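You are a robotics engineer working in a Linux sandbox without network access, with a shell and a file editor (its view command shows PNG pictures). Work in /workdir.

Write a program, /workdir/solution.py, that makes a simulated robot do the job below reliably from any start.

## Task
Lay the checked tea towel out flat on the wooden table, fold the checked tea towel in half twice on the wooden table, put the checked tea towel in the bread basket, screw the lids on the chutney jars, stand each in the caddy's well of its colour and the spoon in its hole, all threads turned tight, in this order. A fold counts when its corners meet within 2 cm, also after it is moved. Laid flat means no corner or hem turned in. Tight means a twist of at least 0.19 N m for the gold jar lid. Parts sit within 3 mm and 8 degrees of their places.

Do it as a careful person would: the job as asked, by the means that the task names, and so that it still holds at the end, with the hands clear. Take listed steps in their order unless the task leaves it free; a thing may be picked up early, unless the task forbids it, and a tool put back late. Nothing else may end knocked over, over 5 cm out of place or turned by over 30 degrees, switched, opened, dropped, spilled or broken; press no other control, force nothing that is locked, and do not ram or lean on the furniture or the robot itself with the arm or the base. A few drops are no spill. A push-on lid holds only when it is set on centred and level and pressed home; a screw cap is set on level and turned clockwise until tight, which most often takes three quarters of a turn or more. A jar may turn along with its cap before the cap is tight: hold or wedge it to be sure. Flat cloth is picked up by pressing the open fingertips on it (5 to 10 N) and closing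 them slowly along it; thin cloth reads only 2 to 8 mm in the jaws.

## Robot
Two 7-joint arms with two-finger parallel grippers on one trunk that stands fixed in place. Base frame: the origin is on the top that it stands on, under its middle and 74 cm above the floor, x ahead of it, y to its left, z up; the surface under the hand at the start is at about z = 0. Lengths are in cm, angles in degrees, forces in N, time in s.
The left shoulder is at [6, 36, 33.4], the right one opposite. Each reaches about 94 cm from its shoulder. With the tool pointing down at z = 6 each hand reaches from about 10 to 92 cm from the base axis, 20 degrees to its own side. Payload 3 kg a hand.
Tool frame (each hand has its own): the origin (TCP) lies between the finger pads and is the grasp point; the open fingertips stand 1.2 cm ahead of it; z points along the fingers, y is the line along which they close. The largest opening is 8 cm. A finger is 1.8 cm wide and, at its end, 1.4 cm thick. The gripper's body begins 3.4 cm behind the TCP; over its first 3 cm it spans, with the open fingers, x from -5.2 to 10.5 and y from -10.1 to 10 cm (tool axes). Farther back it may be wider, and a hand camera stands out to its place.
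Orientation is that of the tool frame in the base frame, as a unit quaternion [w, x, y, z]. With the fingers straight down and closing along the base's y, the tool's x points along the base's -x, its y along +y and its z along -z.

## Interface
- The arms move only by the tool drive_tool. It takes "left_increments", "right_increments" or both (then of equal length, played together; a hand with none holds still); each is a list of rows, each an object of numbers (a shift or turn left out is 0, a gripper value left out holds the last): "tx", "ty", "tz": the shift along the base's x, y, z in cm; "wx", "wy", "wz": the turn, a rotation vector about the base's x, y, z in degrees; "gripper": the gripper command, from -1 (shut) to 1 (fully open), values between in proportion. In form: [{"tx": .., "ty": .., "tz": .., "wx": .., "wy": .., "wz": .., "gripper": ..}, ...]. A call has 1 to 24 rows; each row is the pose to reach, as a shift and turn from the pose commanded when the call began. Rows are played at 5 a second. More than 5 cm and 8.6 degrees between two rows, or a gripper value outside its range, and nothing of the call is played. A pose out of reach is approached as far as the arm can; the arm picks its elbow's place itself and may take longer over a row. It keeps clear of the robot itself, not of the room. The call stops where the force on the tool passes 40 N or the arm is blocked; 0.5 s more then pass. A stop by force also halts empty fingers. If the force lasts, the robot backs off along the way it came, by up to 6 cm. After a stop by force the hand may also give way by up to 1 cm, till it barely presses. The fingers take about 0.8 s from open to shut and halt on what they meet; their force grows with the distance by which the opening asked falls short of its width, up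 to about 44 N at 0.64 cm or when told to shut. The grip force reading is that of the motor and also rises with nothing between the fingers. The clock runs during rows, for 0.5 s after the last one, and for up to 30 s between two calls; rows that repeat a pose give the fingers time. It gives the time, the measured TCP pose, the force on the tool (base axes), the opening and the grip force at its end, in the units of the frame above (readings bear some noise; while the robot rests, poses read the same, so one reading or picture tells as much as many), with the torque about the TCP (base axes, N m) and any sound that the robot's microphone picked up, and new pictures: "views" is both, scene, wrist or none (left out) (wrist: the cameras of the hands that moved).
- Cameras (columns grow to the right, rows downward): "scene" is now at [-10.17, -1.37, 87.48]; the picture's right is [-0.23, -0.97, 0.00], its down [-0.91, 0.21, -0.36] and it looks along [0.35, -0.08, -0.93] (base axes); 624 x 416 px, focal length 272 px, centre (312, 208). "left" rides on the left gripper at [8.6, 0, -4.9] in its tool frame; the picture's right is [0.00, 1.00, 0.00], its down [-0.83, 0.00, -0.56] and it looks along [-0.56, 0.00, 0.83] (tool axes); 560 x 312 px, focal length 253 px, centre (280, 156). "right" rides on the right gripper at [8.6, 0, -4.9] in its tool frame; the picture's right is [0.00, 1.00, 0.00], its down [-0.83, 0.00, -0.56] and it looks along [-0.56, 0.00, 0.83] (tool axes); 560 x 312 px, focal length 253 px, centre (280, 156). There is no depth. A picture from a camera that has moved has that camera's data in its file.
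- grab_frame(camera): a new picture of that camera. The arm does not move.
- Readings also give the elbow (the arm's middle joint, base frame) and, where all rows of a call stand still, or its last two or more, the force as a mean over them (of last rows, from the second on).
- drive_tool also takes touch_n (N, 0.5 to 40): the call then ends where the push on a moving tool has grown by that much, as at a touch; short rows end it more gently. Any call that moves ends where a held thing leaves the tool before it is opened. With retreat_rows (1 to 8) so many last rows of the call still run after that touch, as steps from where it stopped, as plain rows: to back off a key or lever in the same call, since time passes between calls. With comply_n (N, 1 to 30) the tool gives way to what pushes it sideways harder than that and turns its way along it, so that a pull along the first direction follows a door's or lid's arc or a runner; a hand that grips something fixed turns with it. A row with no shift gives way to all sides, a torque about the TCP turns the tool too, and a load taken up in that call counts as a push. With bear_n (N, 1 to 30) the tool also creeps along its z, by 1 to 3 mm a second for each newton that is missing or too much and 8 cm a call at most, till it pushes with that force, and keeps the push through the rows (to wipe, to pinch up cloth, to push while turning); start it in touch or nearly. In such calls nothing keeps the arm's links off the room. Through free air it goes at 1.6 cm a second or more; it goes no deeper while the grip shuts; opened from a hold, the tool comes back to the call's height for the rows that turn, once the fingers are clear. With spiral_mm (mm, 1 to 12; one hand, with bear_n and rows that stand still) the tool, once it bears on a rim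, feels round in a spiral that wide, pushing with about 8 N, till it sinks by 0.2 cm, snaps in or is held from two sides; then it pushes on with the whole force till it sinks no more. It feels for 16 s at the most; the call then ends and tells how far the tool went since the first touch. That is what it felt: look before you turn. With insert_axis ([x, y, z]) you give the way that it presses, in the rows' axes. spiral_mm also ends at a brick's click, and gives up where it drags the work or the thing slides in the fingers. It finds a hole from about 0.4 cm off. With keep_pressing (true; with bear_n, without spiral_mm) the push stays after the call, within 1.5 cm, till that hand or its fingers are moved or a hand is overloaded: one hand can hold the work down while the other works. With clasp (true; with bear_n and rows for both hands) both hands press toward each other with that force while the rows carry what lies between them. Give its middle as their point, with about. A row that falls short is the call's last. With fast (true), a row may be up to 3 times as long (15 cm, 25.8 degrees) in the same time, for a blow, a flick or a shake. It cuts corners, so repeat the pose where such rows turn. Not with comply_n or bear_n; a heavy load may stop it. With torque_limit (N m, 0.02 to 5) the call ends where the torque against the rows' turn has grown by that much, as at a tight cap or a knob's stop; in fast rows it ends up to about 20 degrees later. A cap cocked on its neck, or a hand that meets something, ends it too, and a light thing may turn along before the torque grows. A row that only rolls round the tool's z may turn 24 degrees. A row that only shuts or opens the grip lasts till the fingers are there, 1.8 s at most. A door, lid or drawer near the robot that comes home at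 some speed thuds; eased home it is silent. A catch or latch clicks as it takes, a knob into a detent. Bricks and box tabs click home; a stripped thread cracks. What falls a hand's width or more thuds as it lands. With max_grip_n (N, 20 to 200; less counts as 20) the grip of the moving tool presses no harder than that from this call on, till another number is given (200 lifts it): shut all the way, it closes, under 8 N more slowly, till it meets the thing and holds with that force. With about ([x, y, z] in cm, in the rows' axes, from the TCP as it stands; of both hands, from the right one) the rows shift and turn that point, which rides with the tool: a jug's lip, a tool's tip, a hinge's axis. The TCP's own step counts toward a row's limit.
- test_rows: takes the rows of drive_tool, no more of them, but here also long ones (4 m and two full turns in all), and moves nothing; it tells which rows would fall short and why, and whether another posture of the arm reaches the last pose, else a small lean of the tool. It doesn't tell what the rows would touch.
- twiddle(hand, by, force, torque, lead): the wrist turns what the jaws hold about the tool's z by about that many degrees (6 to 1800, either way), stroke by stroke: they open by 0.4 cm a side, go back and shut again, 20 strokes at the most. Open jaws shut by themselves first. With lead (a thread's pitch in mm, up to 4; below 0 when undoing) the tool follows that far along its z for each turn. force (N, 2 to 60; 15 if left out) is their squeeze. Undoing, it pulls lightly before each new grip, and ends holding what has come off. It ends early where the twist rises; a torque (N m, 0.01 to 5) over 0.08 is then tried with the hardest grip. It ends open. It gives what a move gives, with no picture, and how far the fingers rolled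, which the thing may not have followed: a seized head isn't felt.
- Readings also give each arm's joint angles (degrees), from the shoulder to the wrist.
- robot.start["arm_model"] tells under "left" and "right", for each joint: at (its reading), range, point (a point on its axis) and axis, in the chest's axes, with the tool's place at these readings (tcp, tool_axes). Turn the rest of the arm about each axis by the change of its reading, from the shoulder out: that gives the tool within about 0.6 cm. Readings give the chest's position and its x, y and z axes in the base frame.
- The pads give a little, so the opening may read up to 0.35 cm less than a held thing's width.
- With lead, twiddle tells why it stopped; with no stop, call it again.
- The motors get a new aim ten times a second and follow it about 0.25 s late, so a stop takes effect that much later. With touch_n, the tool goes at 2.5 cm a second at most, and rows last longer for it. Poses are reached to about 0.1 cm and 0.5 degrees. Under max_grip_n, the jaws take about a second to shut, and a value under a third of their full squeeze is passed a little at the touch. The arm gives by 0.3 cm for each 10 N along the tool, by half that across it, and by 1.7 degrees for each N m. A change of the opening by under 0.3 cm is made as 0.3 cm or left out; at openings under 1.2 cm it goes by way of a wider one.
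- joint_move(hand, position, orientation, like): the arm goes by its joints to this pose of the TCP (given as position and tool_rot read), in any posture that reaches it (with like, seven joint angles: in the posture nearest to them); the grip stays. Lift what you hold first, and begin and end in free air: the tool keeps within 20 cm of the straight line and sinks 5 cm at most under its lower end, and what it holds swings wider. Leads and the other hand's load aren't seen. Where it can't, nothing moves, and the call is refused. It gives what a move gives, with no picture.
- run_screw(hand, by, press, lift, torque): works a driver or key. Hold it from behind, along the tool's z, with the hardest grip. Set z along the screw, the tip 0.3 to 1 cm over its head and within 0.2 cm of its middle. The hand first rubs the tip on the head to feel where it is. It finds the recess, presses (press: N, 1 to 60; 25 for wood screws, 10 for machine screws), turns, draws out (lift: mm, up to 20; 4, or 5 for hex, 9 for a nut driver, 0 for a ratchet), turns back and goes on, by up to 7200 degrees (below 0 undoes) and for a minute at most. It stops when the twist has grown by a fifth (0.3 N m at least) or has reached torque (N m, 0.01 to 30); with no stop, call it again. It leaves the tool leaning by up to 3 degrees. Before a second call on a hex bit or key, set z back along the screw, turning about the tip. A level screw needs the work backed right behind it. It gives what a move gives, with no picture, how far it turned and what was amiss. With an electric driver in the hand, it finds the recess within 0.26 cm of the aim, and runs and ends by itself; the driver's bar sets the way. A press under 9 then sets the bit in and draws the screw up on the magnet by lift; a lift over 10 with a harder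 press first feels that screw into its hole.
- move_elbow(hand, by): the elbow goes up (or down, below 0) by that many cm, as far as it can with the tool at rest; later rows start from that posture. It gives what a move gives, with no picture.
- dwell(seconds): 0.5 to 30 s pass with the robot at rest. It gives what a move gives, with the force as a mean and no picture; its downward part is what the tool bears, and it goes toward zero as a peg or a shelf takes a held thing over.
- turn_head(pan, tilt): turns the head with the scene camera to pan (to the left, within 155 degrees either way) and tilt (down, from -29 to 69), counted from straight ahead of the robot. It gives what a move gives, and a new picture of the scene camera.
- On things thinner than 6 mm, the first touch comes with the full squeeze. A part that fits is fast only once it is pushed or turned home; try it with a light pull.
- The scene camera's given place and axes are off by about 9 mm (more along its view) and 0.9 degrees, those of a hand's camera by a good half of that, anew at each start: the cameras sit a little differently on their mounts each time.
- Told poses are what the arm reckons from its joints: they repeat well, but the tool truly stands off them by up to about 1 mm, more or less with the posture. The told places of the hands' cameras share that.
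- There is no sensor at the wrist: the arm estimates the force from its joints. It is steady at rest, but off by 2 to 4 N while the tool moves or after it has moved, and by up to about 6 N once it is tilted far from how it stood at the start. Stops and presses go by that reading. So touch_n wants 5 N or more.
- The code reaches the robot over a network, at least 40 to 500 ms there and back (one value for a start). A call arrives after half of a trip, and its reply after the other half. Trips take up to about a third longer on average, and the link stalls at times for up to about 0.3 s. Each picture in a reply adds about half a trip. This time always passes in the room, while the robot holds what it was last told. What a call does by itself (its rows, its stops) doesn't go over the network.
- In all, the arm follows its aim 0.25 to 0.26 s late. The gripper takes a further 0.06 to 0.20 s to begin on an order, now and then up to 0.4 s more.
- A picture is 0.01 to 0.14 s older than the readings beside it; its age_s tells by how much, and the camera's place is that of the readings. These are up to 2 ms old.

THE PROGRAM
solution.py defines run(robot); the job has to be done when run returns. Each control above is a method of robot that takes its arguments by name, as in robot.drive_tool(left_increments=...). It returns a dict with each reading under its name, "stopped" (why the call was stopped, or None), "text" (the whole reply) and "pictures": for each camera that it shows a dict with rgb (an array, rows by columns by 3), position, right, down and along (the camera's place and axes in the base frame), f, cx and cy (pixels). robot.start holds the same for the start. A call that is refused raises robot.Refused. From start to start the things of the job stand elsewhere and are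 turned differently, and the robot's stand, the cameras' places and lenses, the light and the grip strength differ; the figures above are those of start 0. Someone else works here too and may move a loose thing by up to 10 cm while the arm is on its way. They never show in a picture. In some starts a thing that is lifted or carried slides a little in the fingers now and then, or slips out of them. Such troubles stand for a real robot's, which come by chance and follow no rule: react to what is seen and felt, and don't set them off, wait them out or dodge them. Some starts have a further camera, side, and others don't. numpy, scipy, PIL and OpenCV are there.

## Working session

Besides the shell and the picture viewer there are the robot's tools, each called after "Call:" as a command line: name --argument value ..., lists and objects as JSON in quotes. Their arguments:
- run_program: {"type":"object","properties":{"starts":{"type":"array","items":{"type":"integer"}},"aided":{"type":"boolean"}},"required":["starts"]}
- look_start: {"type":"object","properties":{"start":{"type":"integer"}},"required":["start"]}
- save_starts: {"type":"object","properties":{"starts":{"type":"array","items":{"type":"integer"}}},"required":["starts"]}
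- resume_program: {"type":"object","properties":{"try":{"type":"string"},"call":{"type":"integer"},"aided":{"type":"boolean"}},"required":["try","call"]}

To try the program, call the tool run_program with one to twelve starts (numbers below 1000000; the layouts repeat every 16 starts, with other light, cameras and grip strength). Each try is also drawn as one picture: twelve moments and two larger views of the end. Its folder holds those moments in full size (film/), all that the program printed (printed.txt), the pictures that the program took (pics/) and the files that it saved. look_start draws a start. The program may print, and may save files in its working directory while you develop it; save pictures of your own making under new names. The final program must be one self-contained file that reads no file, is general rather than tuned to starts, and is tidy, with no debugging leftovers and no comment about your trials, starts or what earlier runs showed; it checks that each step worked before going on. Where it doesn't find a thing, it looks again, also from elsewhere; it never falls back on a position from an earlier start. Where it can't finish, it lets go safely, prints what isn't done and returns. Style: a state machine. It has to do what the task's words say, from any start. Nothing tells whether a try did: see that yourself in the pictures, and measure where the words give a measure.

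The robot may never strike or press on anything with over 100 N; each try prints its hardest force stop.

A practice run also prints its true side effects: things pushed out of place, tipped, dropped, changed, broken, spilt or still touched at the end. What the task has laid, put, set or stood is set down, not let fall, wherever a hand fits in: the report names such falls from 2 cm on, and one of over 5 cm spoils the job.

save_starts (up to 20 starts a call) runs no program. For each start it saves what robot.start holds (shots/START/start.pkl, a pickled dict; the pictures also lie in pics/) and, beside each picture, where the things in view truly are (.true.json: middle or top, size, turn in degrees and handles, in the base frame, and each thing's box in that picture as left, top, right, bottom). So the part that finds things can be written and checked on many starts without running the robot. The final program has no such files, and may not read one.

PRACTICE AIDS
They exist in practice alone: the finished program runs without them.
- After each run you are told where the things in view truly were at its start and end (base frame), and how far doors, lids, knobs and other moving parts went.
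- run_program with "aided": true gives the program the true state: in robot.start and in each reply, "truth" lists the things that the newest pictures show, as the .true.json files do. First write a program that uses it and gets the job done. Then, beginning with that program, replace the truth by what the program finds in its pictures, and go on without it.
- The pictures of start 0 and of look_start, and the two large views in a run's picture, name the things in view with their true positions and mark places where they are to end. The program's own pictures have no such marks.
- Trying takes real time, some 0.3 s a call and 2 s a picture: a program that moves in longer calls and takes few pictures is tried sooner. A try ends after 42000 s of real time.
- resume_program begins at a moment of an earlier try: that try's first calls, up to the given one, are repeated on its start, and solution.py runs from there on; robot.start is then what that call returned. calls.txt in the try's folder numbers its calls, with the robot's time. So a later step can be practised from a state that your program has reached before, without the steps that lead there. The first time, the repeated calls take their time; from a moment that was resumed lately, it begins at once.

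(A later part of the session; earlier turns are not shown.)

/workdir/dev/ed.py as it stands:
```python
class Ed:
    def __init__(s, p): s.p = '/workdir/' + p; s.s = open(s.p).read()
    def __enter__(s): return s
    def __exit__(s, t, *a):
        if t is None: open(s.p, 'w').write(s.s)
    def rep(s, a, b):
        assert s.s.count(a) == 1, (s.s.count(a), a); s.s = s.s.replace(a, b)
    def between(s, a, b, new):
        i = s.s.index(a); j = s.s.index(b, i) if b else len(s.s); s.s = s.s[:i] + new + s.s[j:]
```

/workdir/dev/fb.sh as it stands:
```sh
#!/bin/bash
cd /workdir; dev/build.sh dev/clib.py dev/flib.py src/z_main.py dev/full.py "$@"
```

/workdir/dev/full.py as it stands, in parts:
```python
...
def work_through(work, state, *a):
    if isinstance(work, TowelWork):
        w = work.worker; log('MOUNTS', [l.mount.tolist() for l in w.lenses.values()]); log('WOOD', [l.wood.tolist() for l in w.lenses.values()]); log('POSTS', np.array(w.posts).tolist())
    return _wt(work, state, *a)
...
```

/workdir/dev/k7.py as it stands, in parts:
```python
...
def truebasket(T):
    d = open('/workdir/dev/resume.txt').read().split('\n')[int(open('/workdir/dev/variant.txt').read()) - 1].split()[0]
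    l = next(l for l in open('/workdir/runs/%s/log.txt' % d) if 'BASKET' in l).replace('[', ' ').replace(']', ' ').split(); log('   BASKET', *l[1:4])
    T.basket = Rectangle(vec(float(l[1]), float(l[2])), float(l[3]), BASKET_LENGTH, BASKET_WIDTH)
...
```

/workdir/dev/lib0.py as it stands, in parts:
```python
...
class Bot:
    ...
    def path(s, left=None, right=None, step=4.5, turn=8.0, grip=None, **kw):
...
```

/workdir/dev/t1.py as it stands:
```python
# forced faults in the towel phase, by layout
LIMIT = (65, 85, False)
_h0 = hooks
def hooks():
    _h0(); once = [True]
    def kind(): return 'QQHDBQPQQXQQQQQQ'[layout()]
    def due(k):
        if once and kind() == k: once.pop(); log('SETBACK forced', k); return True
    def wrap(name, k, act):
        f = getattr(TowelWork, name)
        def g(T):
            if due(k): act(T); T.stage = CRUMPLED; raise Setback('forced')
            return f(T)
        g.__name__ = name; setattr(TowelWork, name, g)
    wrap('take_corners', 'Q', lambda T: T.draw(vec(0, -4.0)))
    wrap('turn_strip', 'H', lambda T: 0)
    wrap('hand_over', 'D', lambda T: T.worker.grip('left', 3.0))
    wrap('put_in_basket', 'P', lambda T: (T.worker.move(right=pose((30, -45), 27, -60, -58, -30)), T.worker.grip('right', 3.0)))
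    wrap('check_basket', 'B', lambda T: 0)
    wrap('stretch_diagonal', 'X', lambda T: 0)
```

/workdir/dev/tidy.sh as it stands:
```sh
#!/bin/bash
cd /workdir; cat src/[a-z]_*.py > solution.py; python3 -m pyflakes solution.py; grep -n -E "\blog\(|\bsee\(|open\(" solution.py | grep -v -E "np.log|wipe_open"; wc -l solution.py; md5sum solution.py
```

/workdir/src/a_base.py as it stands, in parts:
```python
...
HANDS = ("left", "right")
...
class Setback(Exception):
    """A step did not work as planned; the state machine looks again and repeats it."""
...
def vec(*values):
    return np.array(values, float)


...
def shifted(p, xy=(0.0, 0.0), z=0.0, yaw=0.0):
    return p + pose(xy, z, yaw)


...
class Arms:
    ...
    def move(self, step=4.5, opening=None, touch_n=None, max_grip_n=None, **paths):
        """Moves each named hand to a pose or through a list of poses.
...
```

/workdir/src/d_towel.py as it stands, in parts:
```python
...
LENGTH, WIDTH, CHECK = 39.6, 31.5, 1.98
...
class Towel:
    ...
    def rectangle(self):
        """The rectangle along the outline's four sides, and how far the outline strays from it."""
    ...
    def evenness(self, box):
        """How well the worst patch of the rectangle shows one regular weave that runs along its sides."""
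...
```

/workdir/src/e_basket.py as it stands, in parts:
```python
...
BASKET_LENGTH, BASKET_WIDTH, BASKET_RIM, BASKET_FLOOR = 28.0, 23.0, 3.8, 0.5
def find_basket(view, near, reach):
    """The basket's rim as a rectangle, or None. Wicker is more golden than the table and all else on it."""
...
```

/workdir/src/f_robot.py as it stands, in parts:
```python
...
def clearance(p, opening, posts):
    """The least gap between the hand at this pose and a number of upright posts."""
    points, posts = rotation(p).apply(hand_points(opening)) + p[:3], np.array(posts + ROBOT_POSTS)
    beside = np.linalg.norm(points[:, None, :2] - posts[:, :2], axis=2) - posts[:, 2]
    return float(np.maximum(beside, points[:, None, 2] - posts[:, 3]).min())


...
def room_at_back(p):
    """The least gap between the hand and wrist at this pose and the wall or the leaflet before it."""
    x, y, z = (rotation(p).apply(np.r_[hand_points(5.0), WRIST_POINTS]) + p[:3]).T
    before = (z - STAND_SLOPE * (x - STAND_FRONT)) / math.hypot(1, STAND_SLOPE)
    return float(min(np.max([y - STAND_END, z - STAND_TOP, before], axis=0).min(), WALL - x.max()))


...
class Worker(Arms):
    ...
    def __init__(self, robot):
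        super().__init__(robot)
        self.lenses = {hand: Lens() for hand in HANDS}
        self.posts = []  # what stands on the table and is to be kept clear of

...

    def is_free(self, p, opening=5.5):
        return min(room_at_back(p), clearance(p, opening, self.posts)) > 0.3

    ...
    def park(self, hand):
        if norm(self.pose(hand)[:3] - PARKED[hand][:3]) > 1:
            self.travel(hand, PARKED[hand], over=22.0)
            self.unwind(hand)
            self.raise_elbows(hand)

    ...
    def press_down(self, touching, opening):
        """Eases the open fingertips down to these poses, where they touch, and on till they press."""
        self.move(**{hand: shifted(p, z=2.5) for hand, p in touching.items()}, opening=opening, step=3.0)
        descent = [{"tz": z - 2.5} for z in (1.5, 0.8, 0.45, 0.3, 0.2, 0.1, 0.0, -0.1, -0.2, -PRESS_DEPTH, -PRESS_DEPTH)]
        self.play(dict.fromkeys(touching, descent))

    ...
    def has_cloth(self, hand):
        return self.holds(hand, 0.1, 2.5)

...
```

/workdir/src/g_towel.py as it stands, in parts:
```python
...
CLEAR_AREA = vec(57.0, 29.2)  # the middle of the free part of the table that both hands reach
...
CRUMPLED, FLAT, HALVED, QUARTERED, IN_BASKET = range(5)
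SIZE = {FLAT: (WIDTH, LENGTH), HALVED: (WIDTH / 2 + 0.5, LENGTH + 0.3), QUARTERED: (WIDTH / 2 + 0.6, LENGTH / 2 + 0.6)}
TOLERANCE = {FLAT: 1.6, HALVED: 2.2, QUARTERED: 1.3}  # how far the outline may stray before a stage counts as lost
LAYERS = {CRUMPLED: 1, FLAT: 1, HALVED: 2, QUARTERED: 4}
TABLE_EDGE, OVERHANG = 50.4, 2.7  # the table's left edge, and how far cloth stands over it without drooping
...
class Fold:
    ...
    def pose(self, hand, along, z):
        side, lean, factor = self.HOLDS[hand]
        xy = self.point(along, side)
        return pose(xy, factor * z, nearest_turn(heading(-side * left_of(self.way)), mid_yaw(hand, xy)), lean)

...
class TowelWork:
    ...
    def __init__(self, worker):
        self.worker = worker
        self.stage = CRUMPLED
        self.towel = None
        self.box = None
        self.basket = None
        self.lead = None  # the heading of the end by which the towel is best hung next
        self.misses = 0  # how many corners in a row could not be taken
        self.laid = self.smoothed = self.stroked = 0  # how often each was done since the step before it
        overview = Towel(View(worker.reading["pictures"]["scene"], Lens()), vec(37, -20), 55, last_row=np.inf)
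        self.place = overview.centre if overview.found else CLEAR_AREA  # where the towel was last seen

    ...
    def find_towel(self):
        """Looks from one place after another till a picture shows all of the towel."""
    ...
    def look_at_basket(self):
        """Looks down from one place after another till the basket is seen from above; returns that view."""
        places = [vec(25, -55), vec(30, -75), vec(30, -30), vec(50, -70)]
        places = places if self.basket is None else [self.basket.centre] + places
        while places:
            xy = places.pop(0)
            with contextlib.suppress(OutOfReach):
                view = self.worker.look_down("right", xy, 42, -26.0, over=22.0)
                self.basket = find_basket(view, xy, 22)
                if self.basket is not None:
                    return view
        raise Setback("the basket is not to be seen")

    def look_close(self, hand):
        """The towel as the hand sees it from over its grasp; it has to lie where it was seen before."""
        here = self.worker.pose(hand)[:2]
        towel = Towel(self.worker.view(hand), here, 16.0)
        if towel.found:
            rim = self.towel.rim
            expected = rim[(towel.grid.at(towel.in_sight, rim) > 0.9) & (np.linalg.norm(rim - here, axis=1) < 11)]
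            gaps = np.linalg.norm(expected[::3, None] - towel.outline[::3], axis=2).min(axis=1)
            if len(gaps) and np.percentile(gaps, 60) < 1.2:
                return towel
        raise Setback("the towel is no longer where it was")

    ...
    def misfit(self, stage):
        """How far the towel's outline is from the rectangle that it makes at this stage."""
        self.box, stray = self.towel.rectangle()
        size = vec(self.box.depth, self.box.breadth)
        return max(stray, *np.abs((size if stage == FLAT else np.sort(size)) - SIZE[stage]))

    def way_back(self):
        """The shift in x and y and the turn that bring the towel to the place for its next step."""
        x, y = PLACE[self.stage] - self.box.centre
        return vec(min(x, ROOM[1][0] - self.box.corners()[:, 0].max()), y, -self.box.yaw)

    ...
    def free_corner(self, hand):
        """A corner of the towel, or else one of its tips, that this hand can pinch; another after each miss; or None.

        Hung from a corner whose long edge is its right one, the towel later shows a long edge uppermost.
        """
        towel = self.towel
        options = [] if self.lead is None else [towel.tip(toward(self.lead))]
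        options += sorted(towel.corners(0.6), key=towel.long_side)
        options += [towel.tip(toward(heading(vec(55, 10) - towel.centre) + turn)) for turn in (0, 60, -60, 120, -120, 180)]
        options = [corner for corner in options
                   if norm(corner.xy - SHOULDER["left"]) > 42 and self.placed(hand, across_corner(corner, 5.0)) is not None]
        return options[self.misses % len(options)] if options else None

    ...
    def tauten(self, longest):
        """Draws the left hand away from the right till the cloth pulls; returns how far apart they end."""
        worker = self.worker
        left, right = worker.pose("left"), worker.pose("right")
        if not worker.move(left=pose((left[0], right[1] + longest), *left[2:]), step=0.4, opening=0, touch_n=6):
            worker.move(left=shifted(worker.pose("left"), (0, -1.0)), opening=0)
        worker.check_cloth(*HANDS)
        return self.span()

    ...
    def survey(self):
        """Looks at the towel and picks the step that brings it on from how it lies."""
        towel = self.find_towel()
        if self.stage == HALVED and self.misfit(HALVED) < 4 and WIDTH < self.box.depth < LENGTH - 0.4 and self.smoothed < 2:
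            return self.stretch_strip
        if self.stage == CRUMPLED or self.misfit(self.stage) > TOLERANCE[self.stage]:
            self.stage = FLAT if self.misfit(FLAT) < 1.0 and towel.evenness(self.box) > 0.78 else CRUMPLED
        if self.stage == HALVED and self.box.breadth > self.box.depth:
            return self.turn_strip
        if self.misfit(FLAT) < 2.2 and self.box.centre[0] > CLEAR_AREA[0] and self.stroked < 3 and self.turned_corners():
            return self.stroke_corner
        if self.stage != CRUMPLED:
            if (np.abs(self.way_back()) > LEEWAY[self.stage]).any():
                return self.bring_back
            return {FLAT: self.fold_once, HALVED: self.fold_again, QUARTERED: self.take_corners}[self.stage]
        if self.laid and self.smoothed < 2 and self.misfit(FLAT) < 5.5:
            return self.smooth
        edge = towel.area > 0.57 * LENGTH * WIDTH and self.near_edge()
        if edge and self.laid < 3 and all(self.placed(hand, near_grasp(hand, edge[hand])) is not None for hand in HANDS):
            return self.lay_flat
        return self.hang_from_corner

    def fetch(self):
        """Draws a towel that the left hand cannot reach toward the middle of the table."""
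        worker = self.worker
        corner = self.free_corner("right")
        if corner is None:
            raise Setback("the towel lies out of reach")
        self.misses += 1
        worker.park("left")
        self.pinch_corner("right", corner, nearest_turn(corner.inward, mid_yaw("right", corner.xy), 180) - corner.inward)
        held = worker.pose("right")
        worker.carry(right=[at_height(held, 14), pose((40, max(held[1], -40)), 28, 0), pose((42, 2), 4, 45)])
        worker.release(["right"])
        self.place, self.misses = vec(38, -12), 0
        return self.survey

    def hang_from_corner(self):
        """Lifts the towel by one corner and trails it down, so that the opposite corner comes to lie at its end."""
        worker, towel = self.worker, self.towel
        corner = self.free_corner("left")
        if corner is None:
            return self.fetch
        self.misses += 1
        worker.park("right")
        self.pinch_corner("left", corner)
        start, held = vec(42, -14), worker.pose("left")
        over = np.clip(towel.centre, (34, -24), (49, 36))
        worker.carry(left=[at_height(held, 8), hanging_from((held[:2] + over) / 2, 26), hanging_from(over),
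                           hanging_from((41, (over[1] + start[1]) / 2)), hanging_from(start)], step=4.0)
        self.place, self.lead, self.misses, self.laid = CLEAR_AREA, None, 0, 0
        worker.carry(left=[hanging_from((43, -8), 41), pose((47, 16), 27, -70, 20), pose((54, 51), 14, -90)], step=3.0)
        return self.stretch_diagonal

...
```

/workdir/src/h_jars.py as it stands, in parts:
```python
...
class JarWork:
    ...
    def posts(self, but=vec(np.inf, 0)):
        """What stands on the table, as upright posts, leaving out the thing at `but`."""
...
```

```bash
cd /workdir && cp -r src old/src_201 && cat > /tmp/e1.py <<'EOF'
import sys; sys.path.insert(0,'/workdir/dev')
from ed import Ed
with Ed('src/g_towel.py') as e:
    e.rep('TOLERANCE = {FLAT: 1.6, HALVED: 2.2, QUARTERED: 1.3}  # how far the outline may stray before a stage counts as lost\n',
          'TOLERANCE = {FLAT: 1.6, HALVED: 2.2, QUARTERED: 1.6}  # how far the size may be off before a stage counts as lost\n'
          'EVENNESS = {FLAT: 0.78, HALVED: 0.55, QUARTERED: 0.75}  # how regular the weave has to look\n')
    e.rep('        self.misses = 0  # how many corners in a row could not be taken\n',
          '        self.setbacks = 0  # how many there were since the towel was last lifted by a corner\n')
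    e.rep("            if len(gaps) and np.percentile(gaps, 60) < 1.2:\n",
          "            if any(map(self.worker.has_cloth, HANDS)) or len(gaps) and np.percentile(gaps, 60) < 1.2 + 0.6 * self.setbacks:\n")
    e.rep('"""The towel as the hand sees it from over its grasp; it has to lie where it was seen before."""',
          '"""The towel as the hand sees it from over its grasp; unless it is held, it has to lie where it was seen before."""')
    e.rep('''    def way_back(self):''', '''    def keeps_shape(self):
        """Tells whether the towel still lies as its stage has it. Glare frays an outline, so folds go by size and weave."""
        if self.stage <= FLAT:
            return self.stage == FLAT and self.misfit(FLAT) < TOLERANCE[FLAT]
        self.box = box = self.towel.rectangle()[0]
        error = np.abs(np.sort([box.depth, box.breadth]) - SIZE[self.stage]).max()
        return error < TOLERANCE[self.stage] and self.towel.evenness(box) > EVENNESS[self.stage]

    def way_back(self):''')
    e.rep('''        if self.stage == CRUMPLED or self.misfit(self.stage) > TOLERANCE[self.stage]:
            self.stage = FLAT if self.misfit(FLAT) < 1.0 and towel.evenness(self.box) > 0.78 else CRUMPLED''',
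          '''        if not self.keeps_shape():
            self.stage = FLAT if self.misfit(FLAT) < 1.0 and towel.evenness(self.box) > EVENNESS[FLAT] else CRUMPLED''')
    e.rep('that this hand can pinch; another after each miss; or None.', 'that this hand can pinch; another after two setbacks; or None.')
    e.rep('options[self.misses % len(options)]', 'options[self.setbacks // 2 % len(options)]')
    e.rep('''            raise Setback("the towel lies out of reach")
        self.misses += 1
''', '''            raise Setback("the towel lies out of reach")
''')
    e.rep('pose((42, 2), 4, 45)])', 'pose((40, -12), 4, 30)])')
    e.rep('        self.place, self.misses = vec(38, -12), 0\n', '        self.place, self.setbacks = vec(38, -20), 0\n')
    e.rep('''        if corner is None:
            return self.fetch
        self.misses += 1
''', '''        if corner is None or self.setbacks % 4 == 3 and towel.centre[1] < 0:
            return self.fetch
''')
    e.rep('self.place, self.lead, self.misses, self.laid = CLEAR_AREA', 'self.place, self.lead, self.setbacks, self.laid = CLEAR_AREA')
    e.rep('''            towel = self.find_towel()
            self.box, stray = towel.rectangle()
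            box = self.box
            if abs(box.depth - LENGTH / 2) > 5 or abs(box.yaw) > 20:
                break
            if stray < 1.5 and towel.evenness(box) > 0.6:
''', '''            self.find_towel()
            done, box = self.keeps_shape(), self.box
            if abs(box.depth - LENGTH / 2) > 5 or abs(box.yaw) > 20:
                break
            if done:
''')
    e.rep('''        worker = self.worker
        holding = [hand for hand in HANDS if worker.has_cloth(hand) and worker.pose(hand)[2] > 10]''', '''        worker = self.worker
        self.setbacks += 1
        holding = [hand for hand in HANDS if worker.has_cloth(hand) and worker.pose(hand)[2] > 10]''')
EOF
python3 /tmp/e1.py; grep -n "misses" src/*.py; grep -n "posts" src/h_jars.py; cat src/h_jars.py | sed -n 1,140p
```

```text
src/g_towel.py:244:        """Pinches next to these corners, given for each hand. A hand that misses tries again, wider."""
src/h_jars.py:101:        if not self.misses_lid() and any(seen is None for seen in [caddy] + places):
src/h_jars.py:107:    def misses_lid(self):
src/h_jars.py:198:        if not self.misses_lid():
src/h_jars.py:200:        if self.misses_lid():
161:    def posts(self, but=vec(np.inf, 0)):
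162:        """What stands on the table, as upright posts, leaving out the thing at `but`."""
163:        posts = [(*xy, LID_RADIUS, 6.3) for xy in self.jars.values()] + [(*xy, LID_RADIUS, z) for xy, z in self.lids]
164:        posts = [post for post in posts if norm(post[:2] - but) > 1.5]
166:            posts.append((*self.holder, 1.2, HOLDER_TOP))
168:            posts += [(*(self.caddy.centre + d * self.caddy.along), 4.4, CADDY_TOP) for d in (-4, 0, 4)]
169:        return posts
188:        self.worker.posts = [(*xy, *size) for xy in self.jars.values() for size in ((5.0, 2.7), (2.7, 5.7))]
217:            pose(self.holder, SPOON_GRIP_HEIGHT, yaw, SPOON_LEAN), 3, self.posts(self.holder))))
296:        grasps = [p for p in grasps if min(clearance(p, 2.4, self.posts()), room_at_back(p)) > 0.2]
303:        worker, posts, z = self.worker, self.posts(lid), top + 0.1
306:        grasps.sort(key=lambda g: abs(g[3] - 110) / 300 + g[4] / 100 - min(0.8, clearance(g, LID_OPENING, posts)))
405:        posts, z = self.posts(jar), TRAY_FLOOR + CLOSED_JAR_HEIGHT - 1.0
408:            0.8, clearance(pose(jar, z, yaw), LID_OPENING, posts)))
466:        worker.travel("right", [shifted(p, z=1.5) for p in ends if clearance(p, 8.0, self.posts()) > 1], over=13, step=3.0)
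479:        plans, posts = [], self.posts(middle[:2])
489:            cramped = 0.7 - min(0.7, clearance(grasp, 7.2, posts))


# ---------------------------------------------------------------- the jars and the spoon

BENCH = vec(22, 10)  # about the middle between the tray and the caddy
LOOKOUTS = [(BENCH + shift, 36) for shift in ((0, 0), (6, -9), (7, 7), (-4, -5), (18, 0))]  # place and height of the camera
FAR_LOOKOUTS = [(vec(*xy), 36) for xy in ((44, 24), (58, 14), (38, -12), (28, 28), (36, -28))]
FREE_SPOTS = [vec(42, 5), vec(45, 15), vec(39, -8)]  # where a fallen lid or jar is set down
LID_OPENING = 6.5
THREAD_DEPTH = 0.23  # a lid sinks at least this far as it runs down its thread
SPOON_GRIP_HEIGHT, SPOON_LEAN = 8.3, -40.0
SPOON_WAITS = pose((55, 37), 11, 35, SPOON_LEAN)
OPEN, CAPPED, TIGHT, STOOD = "open", "capped", "tight", "stood"


class JarWork:
    """States for the jars and the spoon. Each one returns the state that follows.

    The spoon stands too close to the jars for a hand to work on them, so the left hand takes it
    first and holds it aside while the right hand closes the jars and stands them in the caddy.
    """

    def __init__(self, worker):
        self.worker = worker
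        self.caddy = None
        self.jars = dict.fromkeys(COLOURS, BENCH)  # the middles of the jars that are known to stand
        self.stage = dict.fromkeys(COLOURS, OPEN)
        self.lids = []  # (middle, level of the top) of the loose lids that are known to lie flat
        self.lid_faces = UP  # which way the top of a stray lid is thought to face
        self.loose_height = {}  # colour: the hand's height while it bore on the lid before the first turn
        self.holder = None
        self.spoon_tip = None  # where the held spoon's tip is from the TCP, ahead and to the left
        self.spoon_grasp = None  # the pose at which the left hand took the spoon
        self.spoon_turn = 0.0  # how far that was turned from square to its bowl
        self.spoon_lean = SPOON_LEAN  # the hand's lean that holds the spoon upright
        self.spoon_stood = False
        self.spoon_slant = np.zeros(2)  # how far its bowl then is from over the hole
        self.colour = COLOURS[0]  # the jar that is being worked on
        self.taken_at = None  # the pose at which the right hand took what it holds

    def undone(self):
        steps = [f"screwing the lid on the {c} jar" for c in COLOURS if self.stage[c] in (OPEN, CAPPED)]
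        steps += [f"standing the {c} jar in its well" for c in COLOURS if self.stage[c] != STOOD]
        return steps + ([] if self.spoon_stood and not self.spoon_leans() else ["standing the spoon upright in its hole"])

    # ---- looking

    def search_all(self, hand, finders, lookouts=LOOKOUTS):
        """Looks down from one place after another until each finder has seen what it is after; returns what they saw."""
        found = [None] * len(finders)
        for xy, height in lookouts:
            with contextlib.suppress(Setback):
                view = self.worker.look_down(hand, xy, height, -26.0)
                found = [find(view) if seen is None else seen for find, seen in zip(finders, found)]
            if all(seen is not None for seen in found):
                break
        return found

    def search(self, hand, find, what, lookouts=LOOKOUTS):
        found, = self.search_all(hand, [find], lookouts)
        if found is None:
            raise Setback(f"{what} is not to be seen")
        return found

    def calibrate_cameras(self):
        """Learns how each hand's camera sits, from views of the caddy at several turns and heights."""
        worker = self.worker
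        worker.move(left=[pose((45, 10), 32, -20), PARKED["left"]], right=PARKED["right"])
        for hand, side in (("right", 1), ("left", -1)):
            worker.lenses[hand].mount = np.zeros(6)
            self.caddy = Caddy(*self.search(hand, lambda view: find_empty_wells(view, BENCH, 25), "the caddy"))
            sightings = []
            for yaw, ahead, height, lean in ((140, 0, 23, -22), (105, 5, 34, -30), (90, -3, 23, -24),
                                             (40, -9, 24, -12), (10, 4, 34, -32), (-25, 0, 23, -30)):
                goal = view_pose(self.caddy.centre + ahead * toward(side * yaw), height, side * yaw, lean)
                path = worker.route(hand, goal, 16.0)
                if path is not None:
                    worker.move(**{hand: path})
                    view = worker.view(hand)
                    wells = find_empty_wells(view, self.caddy.centre, 12)
                    sightings += [] if wells is None else [(view, np.array(wells))]
            if len(sightings) < 3 or calibrate(worker.lenses[hand], sightings) > 0.25:
                raise Setback(f"the {hand} camera's views of the caddy don't agree")
            worker.park(hand)

    def take_stock(self):
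        """Notes where the caddy and the jars are, and forgets lids that are no longer where they were."""
        finders = [partial(self.jar_in, colour=c, reach=30 if self.stage[c] == OPEN else 1.5) for c in self.jars]
        finders += [partial(find_lid, near=xy, top=top, reach=1.5) for xy, top in self.lids]
        caddy, *places = self.search_all("right", [self.caddy_in] + finders)
        self.lids = [(xy, top) for xy, (_, top) in zip(places[len(self.jars):], self.lids) if xy is not None]
        for colour, xy in list(zip(self.jars, places)):
            if xy is not None:
                self.jars[colour] = xy
            elif self.stage[colour] == CAPPED:
                self.stage[colour] = OPEN
            elif self.stage[colour] != OPEN:
                del self.jars[colour]
            if self.stage[colour] in (TIGHT, STOOD):
                self.stage[colour] = STOOD if xy is not None and norm(xy - self.caddy.wells[colour]) < 1.0 else TIGHT
        if not self.misses_lid() and any(seen is None for seen in [caddy] + places):
            raise Setback("a jar or the caddy is not to be seen")

    def known_lids(self):
        return self.lids + [(xy, TRAY_FLOOR + CLOSED_JAR_HEIGHT) for c, xy in self.jars.items() if self.stage[c] != OPEN]

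    def misses_lid(self):
        return len(self.known_lids()) < len(COLOURS)

    def caddy_in(self, view):
        """Notes and returns the caddy, from its empty wells and from the lids of the jars in it; None if it isn't seen."""
        options = [[], []]
        for places, (colour, near) in zip(options, self.caddy.wells.items()):
            if self.stage[colour] != STOOD:
                places += [find_well(view, xy) for xy in find_discs(view, colour, WELL_FLOOR, 2.1, near, 14)]
            if self.stage[colour] in (TIGHT, STOOD):
                places += find_lids(view, near, WELL_FLOOR + CLOSED_JAR_HEIGHT, 14)
        caddies = [Caddy(green, red) for green, red in itertools.product(*options)
                   if green is not None and red is not None and abs(norm(red - green) - 2 * WELL_OFFSET) < 0.5]
        caddies = [caddy for caddy in caddies if caddy.along @ self.caddy.along > 0.5]
        if not caddies:
            return None
        self.caddy = min(caddies, key=lambda caddy: norm(caddy.centre - self.caddy.centre))
        return self.caddy

    def find_caddy(self, hand):
        self.search(hand, self.caddy_in, "the caddy", [(self.caddy.centre, 24)] + LOOKOUTS)

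    def jar_in(self, view, colour, reach=2.0):
        if self.stage[colour] == OPEN:
            return find_open_jar(view, colour, self.jars[colour], reach, self.caddy)
        return find_lid(view, self.jars[colour], TRAY_FLOOR + CLOSED_JAR_HEIGHT, reach)

    def find_jar(self):
        """Measures where the jar that is being worked on stands, from straight above it."""
        jar = self.jar_in(self.worker.look_down("right", self.jars[self.colour], 21, over=11), self.colour)
        if jar is None:
            raise Setback(f"the {self.colour} jar is no longer where it was")
        self.jars[self.colour] = jar
        return jar
```

```bash
cd /workdir && cat > /tmp/e2.py <<'EOF'
import sys; sys.path.insert(0,'/workdir/dev')
from ed import Ed
with Ed('src/f_robot.py') as e:
    e.rep('''        self.move(**{hand: shifted(p, z=2.5) for hand, p in touching.items()}, opening=opening, step=3.0)
''', '''        if not self.move(**{hand: shifted(p, z=2.5) for hand, p in touching.items()}, opening=opening, touch_n=15):
            raise Setback("something stands in the hand's way")
''')
    e.rep('''    def is_free(self, p, opening=5.5):
        return min(room_at_back(p), clearance(p, opening, self.posts)) > 0.3''', '''    def is_free(self, p, opening=5.5):
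        return min(room_at_back(p), clearance(p, opening, sum(self.posts.values(), []))) > 0.3''')
    e.rep('self.posts = []  # what stands on the table and is to be kept clear of', 'self.posts = {}  # the things that the hands keep clear of, each as a list of upright posts')
with Ed('src/h_jars.py') as e:
    e.rep('self.worker.posts = [', 'self.worker.posts["tray"] = [')
with Ed('src/g_towel.py') as e:
    e.rep('''                self.basket = find_basket(view, xy, 22)
                if self.basket is not None:
                    return view
''', '''                basket = find_basket(view, xy, 22)
                if basket is not None:
                    self.basket, self.worker.posts["basket"] = basket, rim_posts(basket)
                    return view
''')
    e.rep('''        worker = self.worker
        corner = self.free_corner("right")
        if corner is None:
            raise Setback("the towel lies out of reach")
        worker.park("left")
''', '''        worker = self.worker
        worker.park("left")
        with contextlib.suppress(Setback):
            self.look_at_basket()
        corner = self.free_corner("right")
        if corner is None:
            raise Setback("the towel lies out of reach")
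''')
with Ed('src/e_basket.py') as e:
    e.s += '''

def rim_posts(basket):
    """The basket's rim as a row of upright posts."""
    corners = basket.corners()
    return [(*xy, 1.2, BASKET_RIM + 0.4) for xy in np.linspace(corners, np.roll(corners, 1, axis=0), 19).reshape(-1, 2)]
'''
with Ed('dev/full.py') as e:
    e.rep("np.array(w.posts).tolist()", "np.array(w.posts['tray']).tolist()")
EOF
python3 /tmp/e2.py; grep -n "posts" dev/flib.py dev/clib.py dev/t1.py; sed -n 140,540p src/h_jars.py
```

```text
dev/clib.py:50:        if k == 'POSTS': w.posts = [tuple(p) for p in v]
        return jar

    def look_at_stray(self):
        """The middle of a lid that has gone astray, the way its top faces, and the colour of its jar if it is on one."""
        worker, known, views = self.worker, self.known_lids(), []
        spot = self.search("right", partial(find_stray, known=known), "a lid", LOOKOUTS + FAR_LOOKOUTS)
        for ahead, left, lean in ((2, 11, -26), (10, 0, -40), (2, -11, -26), (-9, 0, 0)):
            with contextlib.suppress(OutOfReach):
                worker.travel("right", [view_pose(spot + ahead * toward(yaw) + left * toward(yaw + 90), 25, yaw, lean)
                                        for yaw in (70, 35, 105, 0)], over=15, opening=8.0)
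                views.append(worker.view("right"))
        found = measure_stray(views, known)
        if found is None:
            raise Setback("the stray lid cannot be made out")
        middle, axis = found
        axes = [axis * np.sign(axis[2])] if abs(axis[2]) > 0.4 else [axis, -axis]
        lost = [colour for colour in COLOURS if colour not in self.jars]
        if not lost or middle[2] < LID_RADIUS - 0.7:
            return middle, max(axes, key=lambda axis: axis @ self.lid_faces), None
        return middle, *max(itertools.product(axes, lost), key=lambda choice: chutney_under(views, middle, *choice))

    def posts(self, but=vec(np.inf, 0)):
        """What stands on the table, as upright posts, leaving out the thing at `but`."""
        posts = [(*xy, LID_RADIUS, 6.3) for xy in self.jars.values()] + [(*xy, LID_RADIUS, z) for xy, z in self.lids]
        posts = [post for post in posts if norm(post[:2] - but) > 1.5]
        if norm(self.holder - but) > 1.5:
            posts.append((*self.holder, 1.2, HOLDER_TOP))
        if norm(self.caddy.centre - but) > 6.5:
            posts += [(*(self.caddy.centre + d * self.caddy.along), 4.4, CADDY_TOP) for d in (-4, 0, 4)]
        return posts

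    def holds_spoon(self):
        return self.spoon_tip is not None and self.worker.holds("left", 0.4, 1.2)

    def spoon_leans(self):
        return norm(self.spoon_slant) > 0.33

    # ---- states

    def get_ready(self):
        def both_lids(view):
            lids = [(xy, TRAY_FLOOR + LID_HEIGHT) for xy in find_lids(view, BENCH, TRAY_FLOOR + LID_HEIGHT, 30)]
            return lids if len(lids) == len(COLOURS) else None

        self.calibrate_cameras()
        self.lids = self.search("right", both_lids, "a lid")
        self.take_stock()
        self.worker.park("right")
        self.worker.posts["tray"] = [(*xy, *size) for xy in self.jars.values() for size in ((5.0, 2.7), (2.7, 5.7))]

    def choose_step(self):
        if self.spoon_stood:
            return self.check_result
        if not self.holds_spoon():
            return self.take_spoon if self.spoon_grasp is None else self.pick_up_spoon
        if all(stage == STOOD for stage in self.stage.values()):
            return self.stand_spoon
        self.worker.raise_elbows(*HANDS)
        if not self.misses_lid():
            self.take_stock()
        if self.misses_lid():
            return self.set_upright
        for stage, state, order in ((CAPPED, self.screw_lid, COLOURS), (OPEN, self.cap_jar, COLOURS),
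                                    (TIGHT, self.stand_jar, COLOURS[::-1])):
            for self.colour in order:
                if self.stage[self.colour] == stage:
                    return state
        return self.choose_step

    def take_spoon(self):
        worker = self.worker
        worker.park("left")
        self.take_stock()
        worker.park("right")
        self.holder = self.search("left", lambda view: find_spoon(view, BENCH, 22, self.caddy), "the spoon")
        square = nearest_turn(heading(self.jars["green"] - self.jars["red"]) - 90, -90, 180)
        yaws = sorted(range(-130, -45, 3), key=lambda yaw: abs(yaw - square) / 100 - min(1.0, clearance(
            pose(self.holder, SPOON_GRIP_HEIGHT, yaw, SPOON_LEAN), 3, self.posts(self.holder))))
        looks = [view_pose(self.holder + 6.5 * toward(yaw), 26, yaw, SPOON_LEAN) for yaw in yaws]
        yaw = worker.travel("left", looks, SPOON_TOP + 4, opening=3.0)[3]
        foot = find_spoon(worker.view("left"), self.holder, 2.5, self.caddy)
        if foot is None:
            raise Setback("the spoon is no longer where it was")

        grasp = self.reach_for_spoon(pose(foot, SPOON_GRIP_HEIGHT, yaw, SPOON_LEAN))
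        self.holder, self.spoon_tip, self.spoon_turn, self.spoon_lean = foot, np.zeros(2), yaw - square, SPOON_LEAN
        worker.move(left=shifted(grasp, z=3), step=1.0)
        worker.move(left=[shifted(grasp, z=7), view_pose(foot, grasp[2] + 16.3, yaw, SPOON_LEAN)], step=2.5)
        socket = find_hole(worker.view("left"), foot, HOLDER_TOP)
        offset = (foot if socket is None else socket) - grasp[:2]
        self.spoon_tip = vec(offset @ toward(yaw), offset @ toward(yaw + 90))
        worker.move(left=[pose((40, 22), 16, yaw, SPOON_LEAN), SPOON_WAITS], step=3.0)
        return self.choose_step

    def reach_for_spoon(self, grasp):
        """Takes the standing spoon by its stem; returns the hand's pose."""
        worker, before = self.worker, backed_off(grasp, 5)
        worker.move(left=[at_height(before, SPOON_TOP + 4), before], opening=3.0)
        if not worker.move(left=grasp, step=1.5, touch_n=8):
            worker.move(left=before)
            raise Setback("something is in the way to the spoon")
        return self.close_on_spoon()

    def close_on_spoon(self):
        worker = self.worker
        worker.grip("left", 0, max_grip_n=30)
        if not worker.holds("left", 0.4, 1.2):
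            self.let_go_of_spoon()
            raise Setback("the fingers missed the spoon")
        self.spoon_grasp = worker.pose("left")
        return self.spoon_grasp

    def let_go_of_spoon(self):
        self.spoon_tip = None
        for opening in (1.2, 3.0):
            self.worker.grip("left", opening)
        away = backed_off(self.worker.pose("left"), 4.5)
        self.worker.move(left=[away, at_height(away, SPOON_TOP + 4)], step=2.0)

    def pick_up_spoon(self):
        """Takes the fallen spoon aslant, so that the wrist can turn it upright. Without room for that, it is moved first."""
        worker, self.spoon_tip = self.worker, None
        worker.park("right")
        worker.move(left=at_height(worker.pose("left"), 20), opening=3.0)
        try:
            tip, bowl = self.search("left", find_fallen_spoon, "the spoon", [(vec(55, 32), 36), (vec(40, 22), 34)] + LOOKOUTS)
        except Setback:
            return self.check_result if set(self.stage.values()) == {STOOD} else self.take_spoon
        middle, across = (tip + bowl)[:2] / 2, left_of(unit(bowl - tip))
        ends = measure_spoon([worker.look_down("left", middle + side * across, 24, over=12) for side in (-4.5, 4.5)])
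        if ends is None:
            raise Setback("the spoon is no longer where it was")
        above = worker.travel("left", [shifted(p, z=1.5) for p in self.spoon_grasps(*ends)], over=12, opening=2.4, step=3.0)
        worker.feel_down("left", above[2] - 2.6, step=0.25)
        worker.move(left=shifted(worker.pose("left"), z=0.12))
        grasp = self.close_on_spoon()
        worker.move(left=shifted(grasp, z=7), step=1.5)
        if grasp[4] > SPOON_LEAN:
            yaw = nearest_turn(grasp[3] - heading(bowl - tip) - 120, -45)
            worker.travel("left", pose((50, 30), grasp[2] + 1.5, yaw, grasp[4]), over=grasp[2] + 7, step=3.0)
            worker.feel_down("left", FINGERTIP, step=0.3)
            self.let_go_of_spoon()
            return self.pick_up_spoon
        self.spoon_tip = vec(contact_height(grasp, 0) - STEM_RADIUS + 0.15, 0)
        self.spoon_turn, self.spoon_lean = 0.0, grasp[4] + 90
        worker.travel("left", SPOON_WAITS, over=grasp[2] + 7, step=3.0)
        return self.choose_step

    def spoon_grasps(self, tip, bowl):
        """The grasps of a lying spoon that leave room for the hand, the best first."""
        axis, grasps = unit(bowl - tip), []
        aslant = [(SPOON_LEAN - 5, SPOON_GRIP_HEIGHT - TRAY_FLOOR, 0)] if abs(axis[2]) < 0.05 else []
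        for lean, along, turn in aslant + list(itertools.product((0, -20, 20), (6.5, 4, 8.3, 1.5), (0, 180))):
            point = tip + along * axis
            p = pose(point, 0, nearest_turn(heading(axis) + turn, mid_yaw("left", point)), lean)
            grasps.append(at_height(p, point[2] - STEM_RADIUS + contact_height(p, 0)))
        grasps = [p for p in grasps if min(clearance(p, 2.4, self.posts()), room_at_back(p)) > 0.2]
        if not grasps:
            raise Setback("there is no room for the hand at the spoon")
        return grasps

    def take_lid(self, lid, top):
        """Takes a lid by its rim with the right hand, at a turn and lean that keep clear of its neighbours."""
        worker, posts, z = self.worker, self.posts(lid), top + 0.1
        middle = mid_yaw("right", lid)
        grasps = [pose(lid, z, yaw, lean) for yaw in np.arange(middle - 130, middle + 101, 10) for lean in (0, 12, 20)]
        grasps.sort(key=lambda g: abs(g[3] - 110) / 300 + g[4] / 100 - min(0.8, clearance(g, LID_OPENING, posts)))
        worker.travel("right", HUB["right"], over=12, opening=LID_OPENING)
        grasp = next((g for g in grasps[:40] if worker.reaches("right", [at_height(g, z + 9), g])), None)
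        if grasp is None:
            raise Setback("the lid is out of reach")
        worker.move(right=at_height(grasp, z + 9))
        lid = find_lid(worker.view("right"), lid, top, reach=1.2)
        if lid is None:
            raise Setback("the lid is no longer where it was")
        worker.move(right=pose(lid, z + 5, *grasp[3:]))
        if worker.feel_down("right", z + 0.8, step=1.0) > z + 1.0 or worker.feel_down("right", z - 0.5, step=0.25) > z + 0.75:
            raise Setback("the fingers did not get down beside the lid")
        worker.move(right=shifted(worker.pose("right"), z=0.1))
        self.close_on("lid")

    def close_on(self, what):
        self.worker.grip("right", 0, max_grip_n=200)
        if not self.worker.holds("right", 4.9, 5.7):
            raise Setback(f"the fingers missed the {what}")
        self.taken_at = self.worker.pose("right")

    def let_go(self, z):
        self.worker.grip("right", LID_OPENING + 0.3)
        self.taken_at = None
        self.worker.lift("right", z)

    def cap_jar(self):
        worker = self.worker
        self.lids.sort(key=lambda found: norm(found[0] - self.jars[self.colour]))
        lid, top = self.lids[0]
        self.take_lid(lid, top)
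        del self.lids[0]
        worker.lift("right", top + 8, step=2.0)
        lean, rest = self.taken_at[4], self.taken_at[2] - top + TRAY_FLOOR + JAR_HEIGHT + 0.7
        jar = self.find_jar()
        worker.travel("right", [pose(jar, rest + 1.8, yaw, lean) for yaw in (90, 50, 130)], over=10)
        if worker.feel_down("right", rest - 1.0, step=0.3) > rest + 0.2:  # it stands on the neck's rim
            worker.play({"right": [{"tz": 0.0}] * 2}, bear_n=10, spiral_mm=4, insert_axis=[0.0, 0.0, -1.0])
        if not rest - 0.9 < worker.pose("right")[2] < rest + 1.4:
            raise Setback("the lid did not come to rest on the jar")
        self.stage[self.colour] = CAPPED
        self.loose_height.pop(self.colour, None)
        self.let_go(11)
        return self.screw_lid

    def press_on_lid(self, jar):
        """Sets the open fingertips on the lid and bears on it; returns the hand's height."""
        worker, lowest = self.worker, CLOSED_JAR_HEIGHT + FINGERTIP
        starts = [pose(jar, lowest + 2.4, mid_yaw("right", jar) + turn) for turn in (135, 100, 60)]
        worker.travel("right", starts, over=lowest + 2.4, opening=3.6)
        if not lowest - 0.4 < worker.feel_down("right", lowest - 0.5, step=0.4) < lowest + 1.9:
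            raise Setback("the fingertips did not meet the lid")
        worker.play({"right": [{"tz": 0.0}] * 6}, bear_n=30)
        return worker.pose("right")[2]

    def turn_lid(self, jar, angle):
        """Turns the lid while the press keeps the jar from turning along, then eases off."""
        worker, sign = self.worker, math.copysign(1, angle)
        worker.play({"right": [{"wz": sign * 10.0 * i} for i in range(1, 5)]}, bear_n=30)
        drift, count = jar - worker.pose("right")[:2], math.ceil((abs(angle) - 40) / 13)
        rows = [{"wz": (angle - sign * 40) * i / count, "tx": drift[0] * min(1, i / 4), "ty": drift[1] * min(1, i / 4)}
                for i in range(1, count + 1)]
        worker.play({"right": rows}, bear_n=30)

    def ease_off(self):
        self.worker.play({"right": [{"tz": z} for z in (0.5, 1.0, 2.4)]})

    def screw_lid(self):
        """Runs the lid down its thread, then turns on under a firm press till the jar slips on its base."""
        jar = self.find_jar()
        loose = self.loose_height.setdefault(self.colour, self.press_on_lid(jar))
        for stroke, angle in enumerate((-235, -235, -235, -235)):
            self.turn_lid(jar, angle)
            self.ease_off()
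            if loose - self.press_on_lid(jar) > THREAD_DEPTH and stroke > 0:
                self.turn_lid(jar, -60)
                self.worker.play({"right": [{"tz": -0.2, "wz": -6.0 * i} for i in range(-1, 9) if i]})
                self.ease_off()
                self.stage[self.colour] = TIGHT if self.holds_spoon() else CAPPED  # a slipping spoon cuts a stroke short
                return self.choose_step
        self.ease_off()
        return self.reseat_lid

    def reseat_lid(self):
        """Undoes a lid that would not run down, lifts it off and sets it on anew."""
        worker, jar = self.worker, self.find_jar()
        for _ in range(3):
            worker.travel("right", pose(jar, 9.3, mid_yaw("right", jar) - 110), over=9.3, opening=3.6)
            worker.feel_down("right", CLOSED_JAR_HEIGHT + FINGERTIP - 0.5, step=0.4)
            self.turn_lid(jar, 200)
            self.ease_off()
        self.lids.append((self.find_jar(), TRAY_FLOOR + JAR_HEIGHT + 0.7))
        self.stage[self.colour] = OPEN
        return self.cap_jar

    def stand_jar(self):
        worker = self.worker
        self.find_caddy("right")
        jar, well = self.find_jar(), self.caddy.wells[self.colour]
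        posts, z = self.posts(jar), TRAY_FLOOR + CLOSED_JAR_HEIGHT - 1.0
        across = nearest_turn(self.caddy.yaw + 90, 160, 180)
        yaws = sorted(np.arange(across - 180, across + 41, 10), key=lambda yaw: abs(yaw - across) / 300 - min(
            0.8, clearance(pose(jar, z, yaw), LID_OPENING, posts)))
        worker.travel("right", [pose(jar, z + 4, yaw) for yaw in yaws], over=z + 4, opening=LID_OPENING)
        if worker.feel_down("right", z, step=1.0) > z + 0.4:
            raise Setback("the fingers did not get down beside the jar")
        self.close_on("jar")
        del self.jars[self.colour]

        seated = self.taken_at[2] - TRAY_FLOOR + WELL_FLOOR
        path = self.way_to_well(jar, well, seated + 3.3, across)
        worker.lift("right", path[0][2], step=1.5)
        worker.move(right=path, step=2.5)
        for force in (6, 9, 13, 17):
            if worker.feel_down("right", seated - 0.7, step=0.35, force=force) < seated + 0.3:
                break
        if worker.pose("right")[2] > seated + 1.2:
            raise Setback("the jar did not slide into its well")
        worker.move(right=shifted(worker.pose("right"), z=0.1))
        self.let_go(12)
        view = worker.look_down("right", well, 21, over=12)
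        if find_lid(view, well, WELL_FLOOR + CLOSED_JAR_HEIGHT, reach=1.0) is None:
            raise Setback("the jar does not stand in its well")
        self.jars[self.colour], self.stage[self.colour] = well, STOOD
        return self.choose_step

    def way_to_well(self, jar, well, z, across):
        """Poses that carry a jar low round the other jar, or else over it."""
        other, = self.jars.values()
        side = toward(self.caddy.yaw) * math.copysign(1, (jar - well) @ toward(self.caddy.yaw))
        for corners in ([well + 7 * side], [jar - 7 * side, well + 7 * side]):
            points = [jar] + corners + [well]
            line = np.concatenate([np.linspace(a, b, 20) for a, b in zip(points, points[1:])])
            if np.linalg.norm(line - other, axis=1).min() > 2 * LID_RADIUS + 1.0:
                break
        else:
            points, z = [jar, well], z + 3.6
        return [pose(jar, z, self.taken_at[3])] + [pose(xy, z, across) for xy in points[1:]]

    def set_upright(self):
        """Finds a lid or a closed jar that has gone astray. Unless it is upright, it is turned toward that at a free spot."""
        worker = self.worker
        middle, axis, colour = self.look_at_stray()
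        if colour and 4.0 < middle[2] < 6.1 and (at_free_spot(middle) or norm(middle[:2] - self.caddy.wells[colour]) < 0.8):
            self.jars[colour] = middle[:2]
            return self.choose_step
        if not colour and middle[2] < 1.9 and at_free_spot(middle):
            middle, axis = with_height(middle[:2], LID_HEIGHT / 2), -UP
            worker.travel("right", [pose(middle, 4.5, yaw) for yaw in (75, 50, 100)], over=13, opening=0)
            hollow = worker.feel_down("right", FINGERTIP + 0.4, step=0.25) < FINGERTIP + 0.8
            worker.lift("right", 9)
            if not hollow:
                self.lids.append((middle[:2], LID_HEIGHT))
                return self.choose_step
        grasp, end = self.go_over_stray(middle, axis, (CLOSED_JAR_HEIGHT if colour else LID_HEIGHT) - LID_HEIGHT / 2)
        if worker.feel_down("right", grasp[2], step=0.4) > grasp[2] + 1.0:
            raise Setback("the fingers did not get down beside the stray lid")
        self.close_on("stray lid")
        worker.lift("right", 13, step=2.0)
        ends = [pose(spot, end[2], yaw, end[4]) for spot in FREE_SPOTS for yaw in (75, 50, 100)]
        worker.travel("right", [shifted(p, z=1.5) for p in ends if clearance(p, 8.0, self.posts()) > 1], over=13, step=3.0)
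        worker.feel_down("right", end[2] - 1.2, step=0.25)
        worker.move(right=shifted(worker.pose("right"), z=0.1))
        self.lid_faces = (rotation(worker.pose("right")) * rotation(grasp).inv()).apply(axis)
        worker.grip("right", 5.9)
        self.let_go(13)
        return self.set_upright

    def go_over_stray(self, middle, axis, rest, opening=7.2):
        """Brings the right hand over the best grasp of a stray lid whose middle rests at this height when it is upright.

        Returns the grasp and the pose for setting it down: upright if the hand can lean that far, else on its side or as it is.
        """
        plans, posts = [], self.posts(middle[:2])
        floor = 0.1 if at_free_spot(middle) else 1.4  # elsewhere the tray may be below
        lowest = max(0.0, middle[2] - LID_RADIUS * norm(axis[:2]) - LID_HEIGHT / 2 * abs(axis[2])) * (rest < 1)
        for yaw, lean in itertools.product(mid_yaw("right", middle) + np.arange(-130, 131, 10), range(-62, 37, 2)):
            askew = abs(axis[:2] @ toward(yaw + 90))
            tilt = math.degrees(math.atan2(axis[:2] @ toward(yaw), axis[2]))
            grasp = pose(middle, 0, yaw, lean)
            grasp[2] = max(middle[2], lowest + contact_height(grasp, 0))
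            if askew > 0.3 or room_below(grasp) < floor or room_at_back(grasp) < 0.3:
                continue
            cramped = 0.7 - min(0.7, clearance(grasp, 7.2, posts))
            for quarters, short in itertools.product(range(3), (0, 3, 6)):
                end = pose(middle, 0, yaw, lean + tilt - math.copysign(90 * quarters + short, tilt))
                end[2] = max(LID_RADIUS if quarters == 1 else rest, contact_height(end, 0))
                if abs(end[4]) < 63 and room_below(end) > 0.1:
                    plans.append((quarters + 2 * cramped + askew + short / 20 + (lean ** 2 + end[4] ** 2) / 2e4, grasp, end))
                    break
        for _, grasp, end in sorted(plans, key=lambda plan: plan[0])[:120:2]:
            path = self.worker.route("right", shifted(grasp, z=4.5), 14.0)
            if path is not None and self.worker.reaches("right", path + [grasp]):
                self.worker.move(right=path, opening=opening, step=3.0)
                return grasp, end
        raise OutOfReach("the right hand cannot get at the stray lid")

    def yaw_at_hole(self):
        """Brings the left hand near the caddy; returns the yaw at which it holds the spoon there."""
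        worker, hole = self.worker, self.caddy.hole
        worker.travel("left", pose((38, 20), 17, -90, SPOON_LEAN), over=17, step=3.0)
        for yaw in sorted(range(-150, -45, 3), key=lambda yaw: abs(yaw - self.caddy.yaw - self.spoon_turn)):
            if worker.reaches("left", [view_pose(hole, 25.5, yaw, SPOON_LEAN), pose(hole, SPOON_GRIP_HEIGHT, yaw, self.spoon_lean)]):
                return yaw
        raise Setback("the spoon's hole is out of reach")

    def stand_spoon(self):
        worker = self.worker
        worker.park("right")
        seated, yaw = SPOON_GRIP_HEIGHT - TRAY_FLOOR + WELL_FLOOR, self.yaw_at_hole()
        for height in (34, 25.5):
            beside = self.caddy.hole + 2.0 * toward(yaw + 90) * (self.spoon_lean > 0)  # where the spoon would hide it
            worker.travel("left", view_pose(beside, height, yaw, SPOON_LEAN), over=16, step=3.0)
            view = worker.view("left")
            caddy = self.caddy_in(view)
        if caddy is None:
            raise Setback("the caddy is not to be seen")
        seen = find_hole(view, caddy.hole, CADDY_TOP - 0.1)
        self.lower_spoon(caddy.hole if seen is None else (caddy.hole + seen) / 2, yaw, seated, CADDY_TOP - WELL_FLOOR)
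        self.spoon_stood = True
        return self.check_result

    def lower_spoon(self, hole, yaw, seated, depth):
        """Feels the spoon's tip into a hole of this depth, lets go and draws the hand away.

        The spoon may have slid down in the fingers; then only a comparison of several places tells where the hole is.
        """
        worker, felt = self.worker, []
        aim = hole - self.spoon_tip[0] * toward(yaw) - self.spoon_tip[1] * toward(yaw + 90)
        places = [aim] + [aim + r * toward(yaw + a) for r in (0.3, 0.6) for a in (0, 180, 90, 270, 45, 225)]

        def feel_at(xy):
            clear = min(felt, default=seated + 1.2) + depth + 0.3
            worker.lift("left", clear, step=1.0)
            worker.move(left=pose(xy, clear, yaw, self.spoon_lean), step=2.0)
```

```bash
cd /workdir && sed -i "s/w.posts = \[tuple(p) for p in v\]/w.posts = {'tray': [tuple(p) for p in v]}/" dev/clib.py && dev/tidy.sh; python3 -c "import solution"
```

```text
2362 solution.py
2ec42de67a1e322b70761139efa801bd  solution.py
python3.13: No module named pyflakes
```

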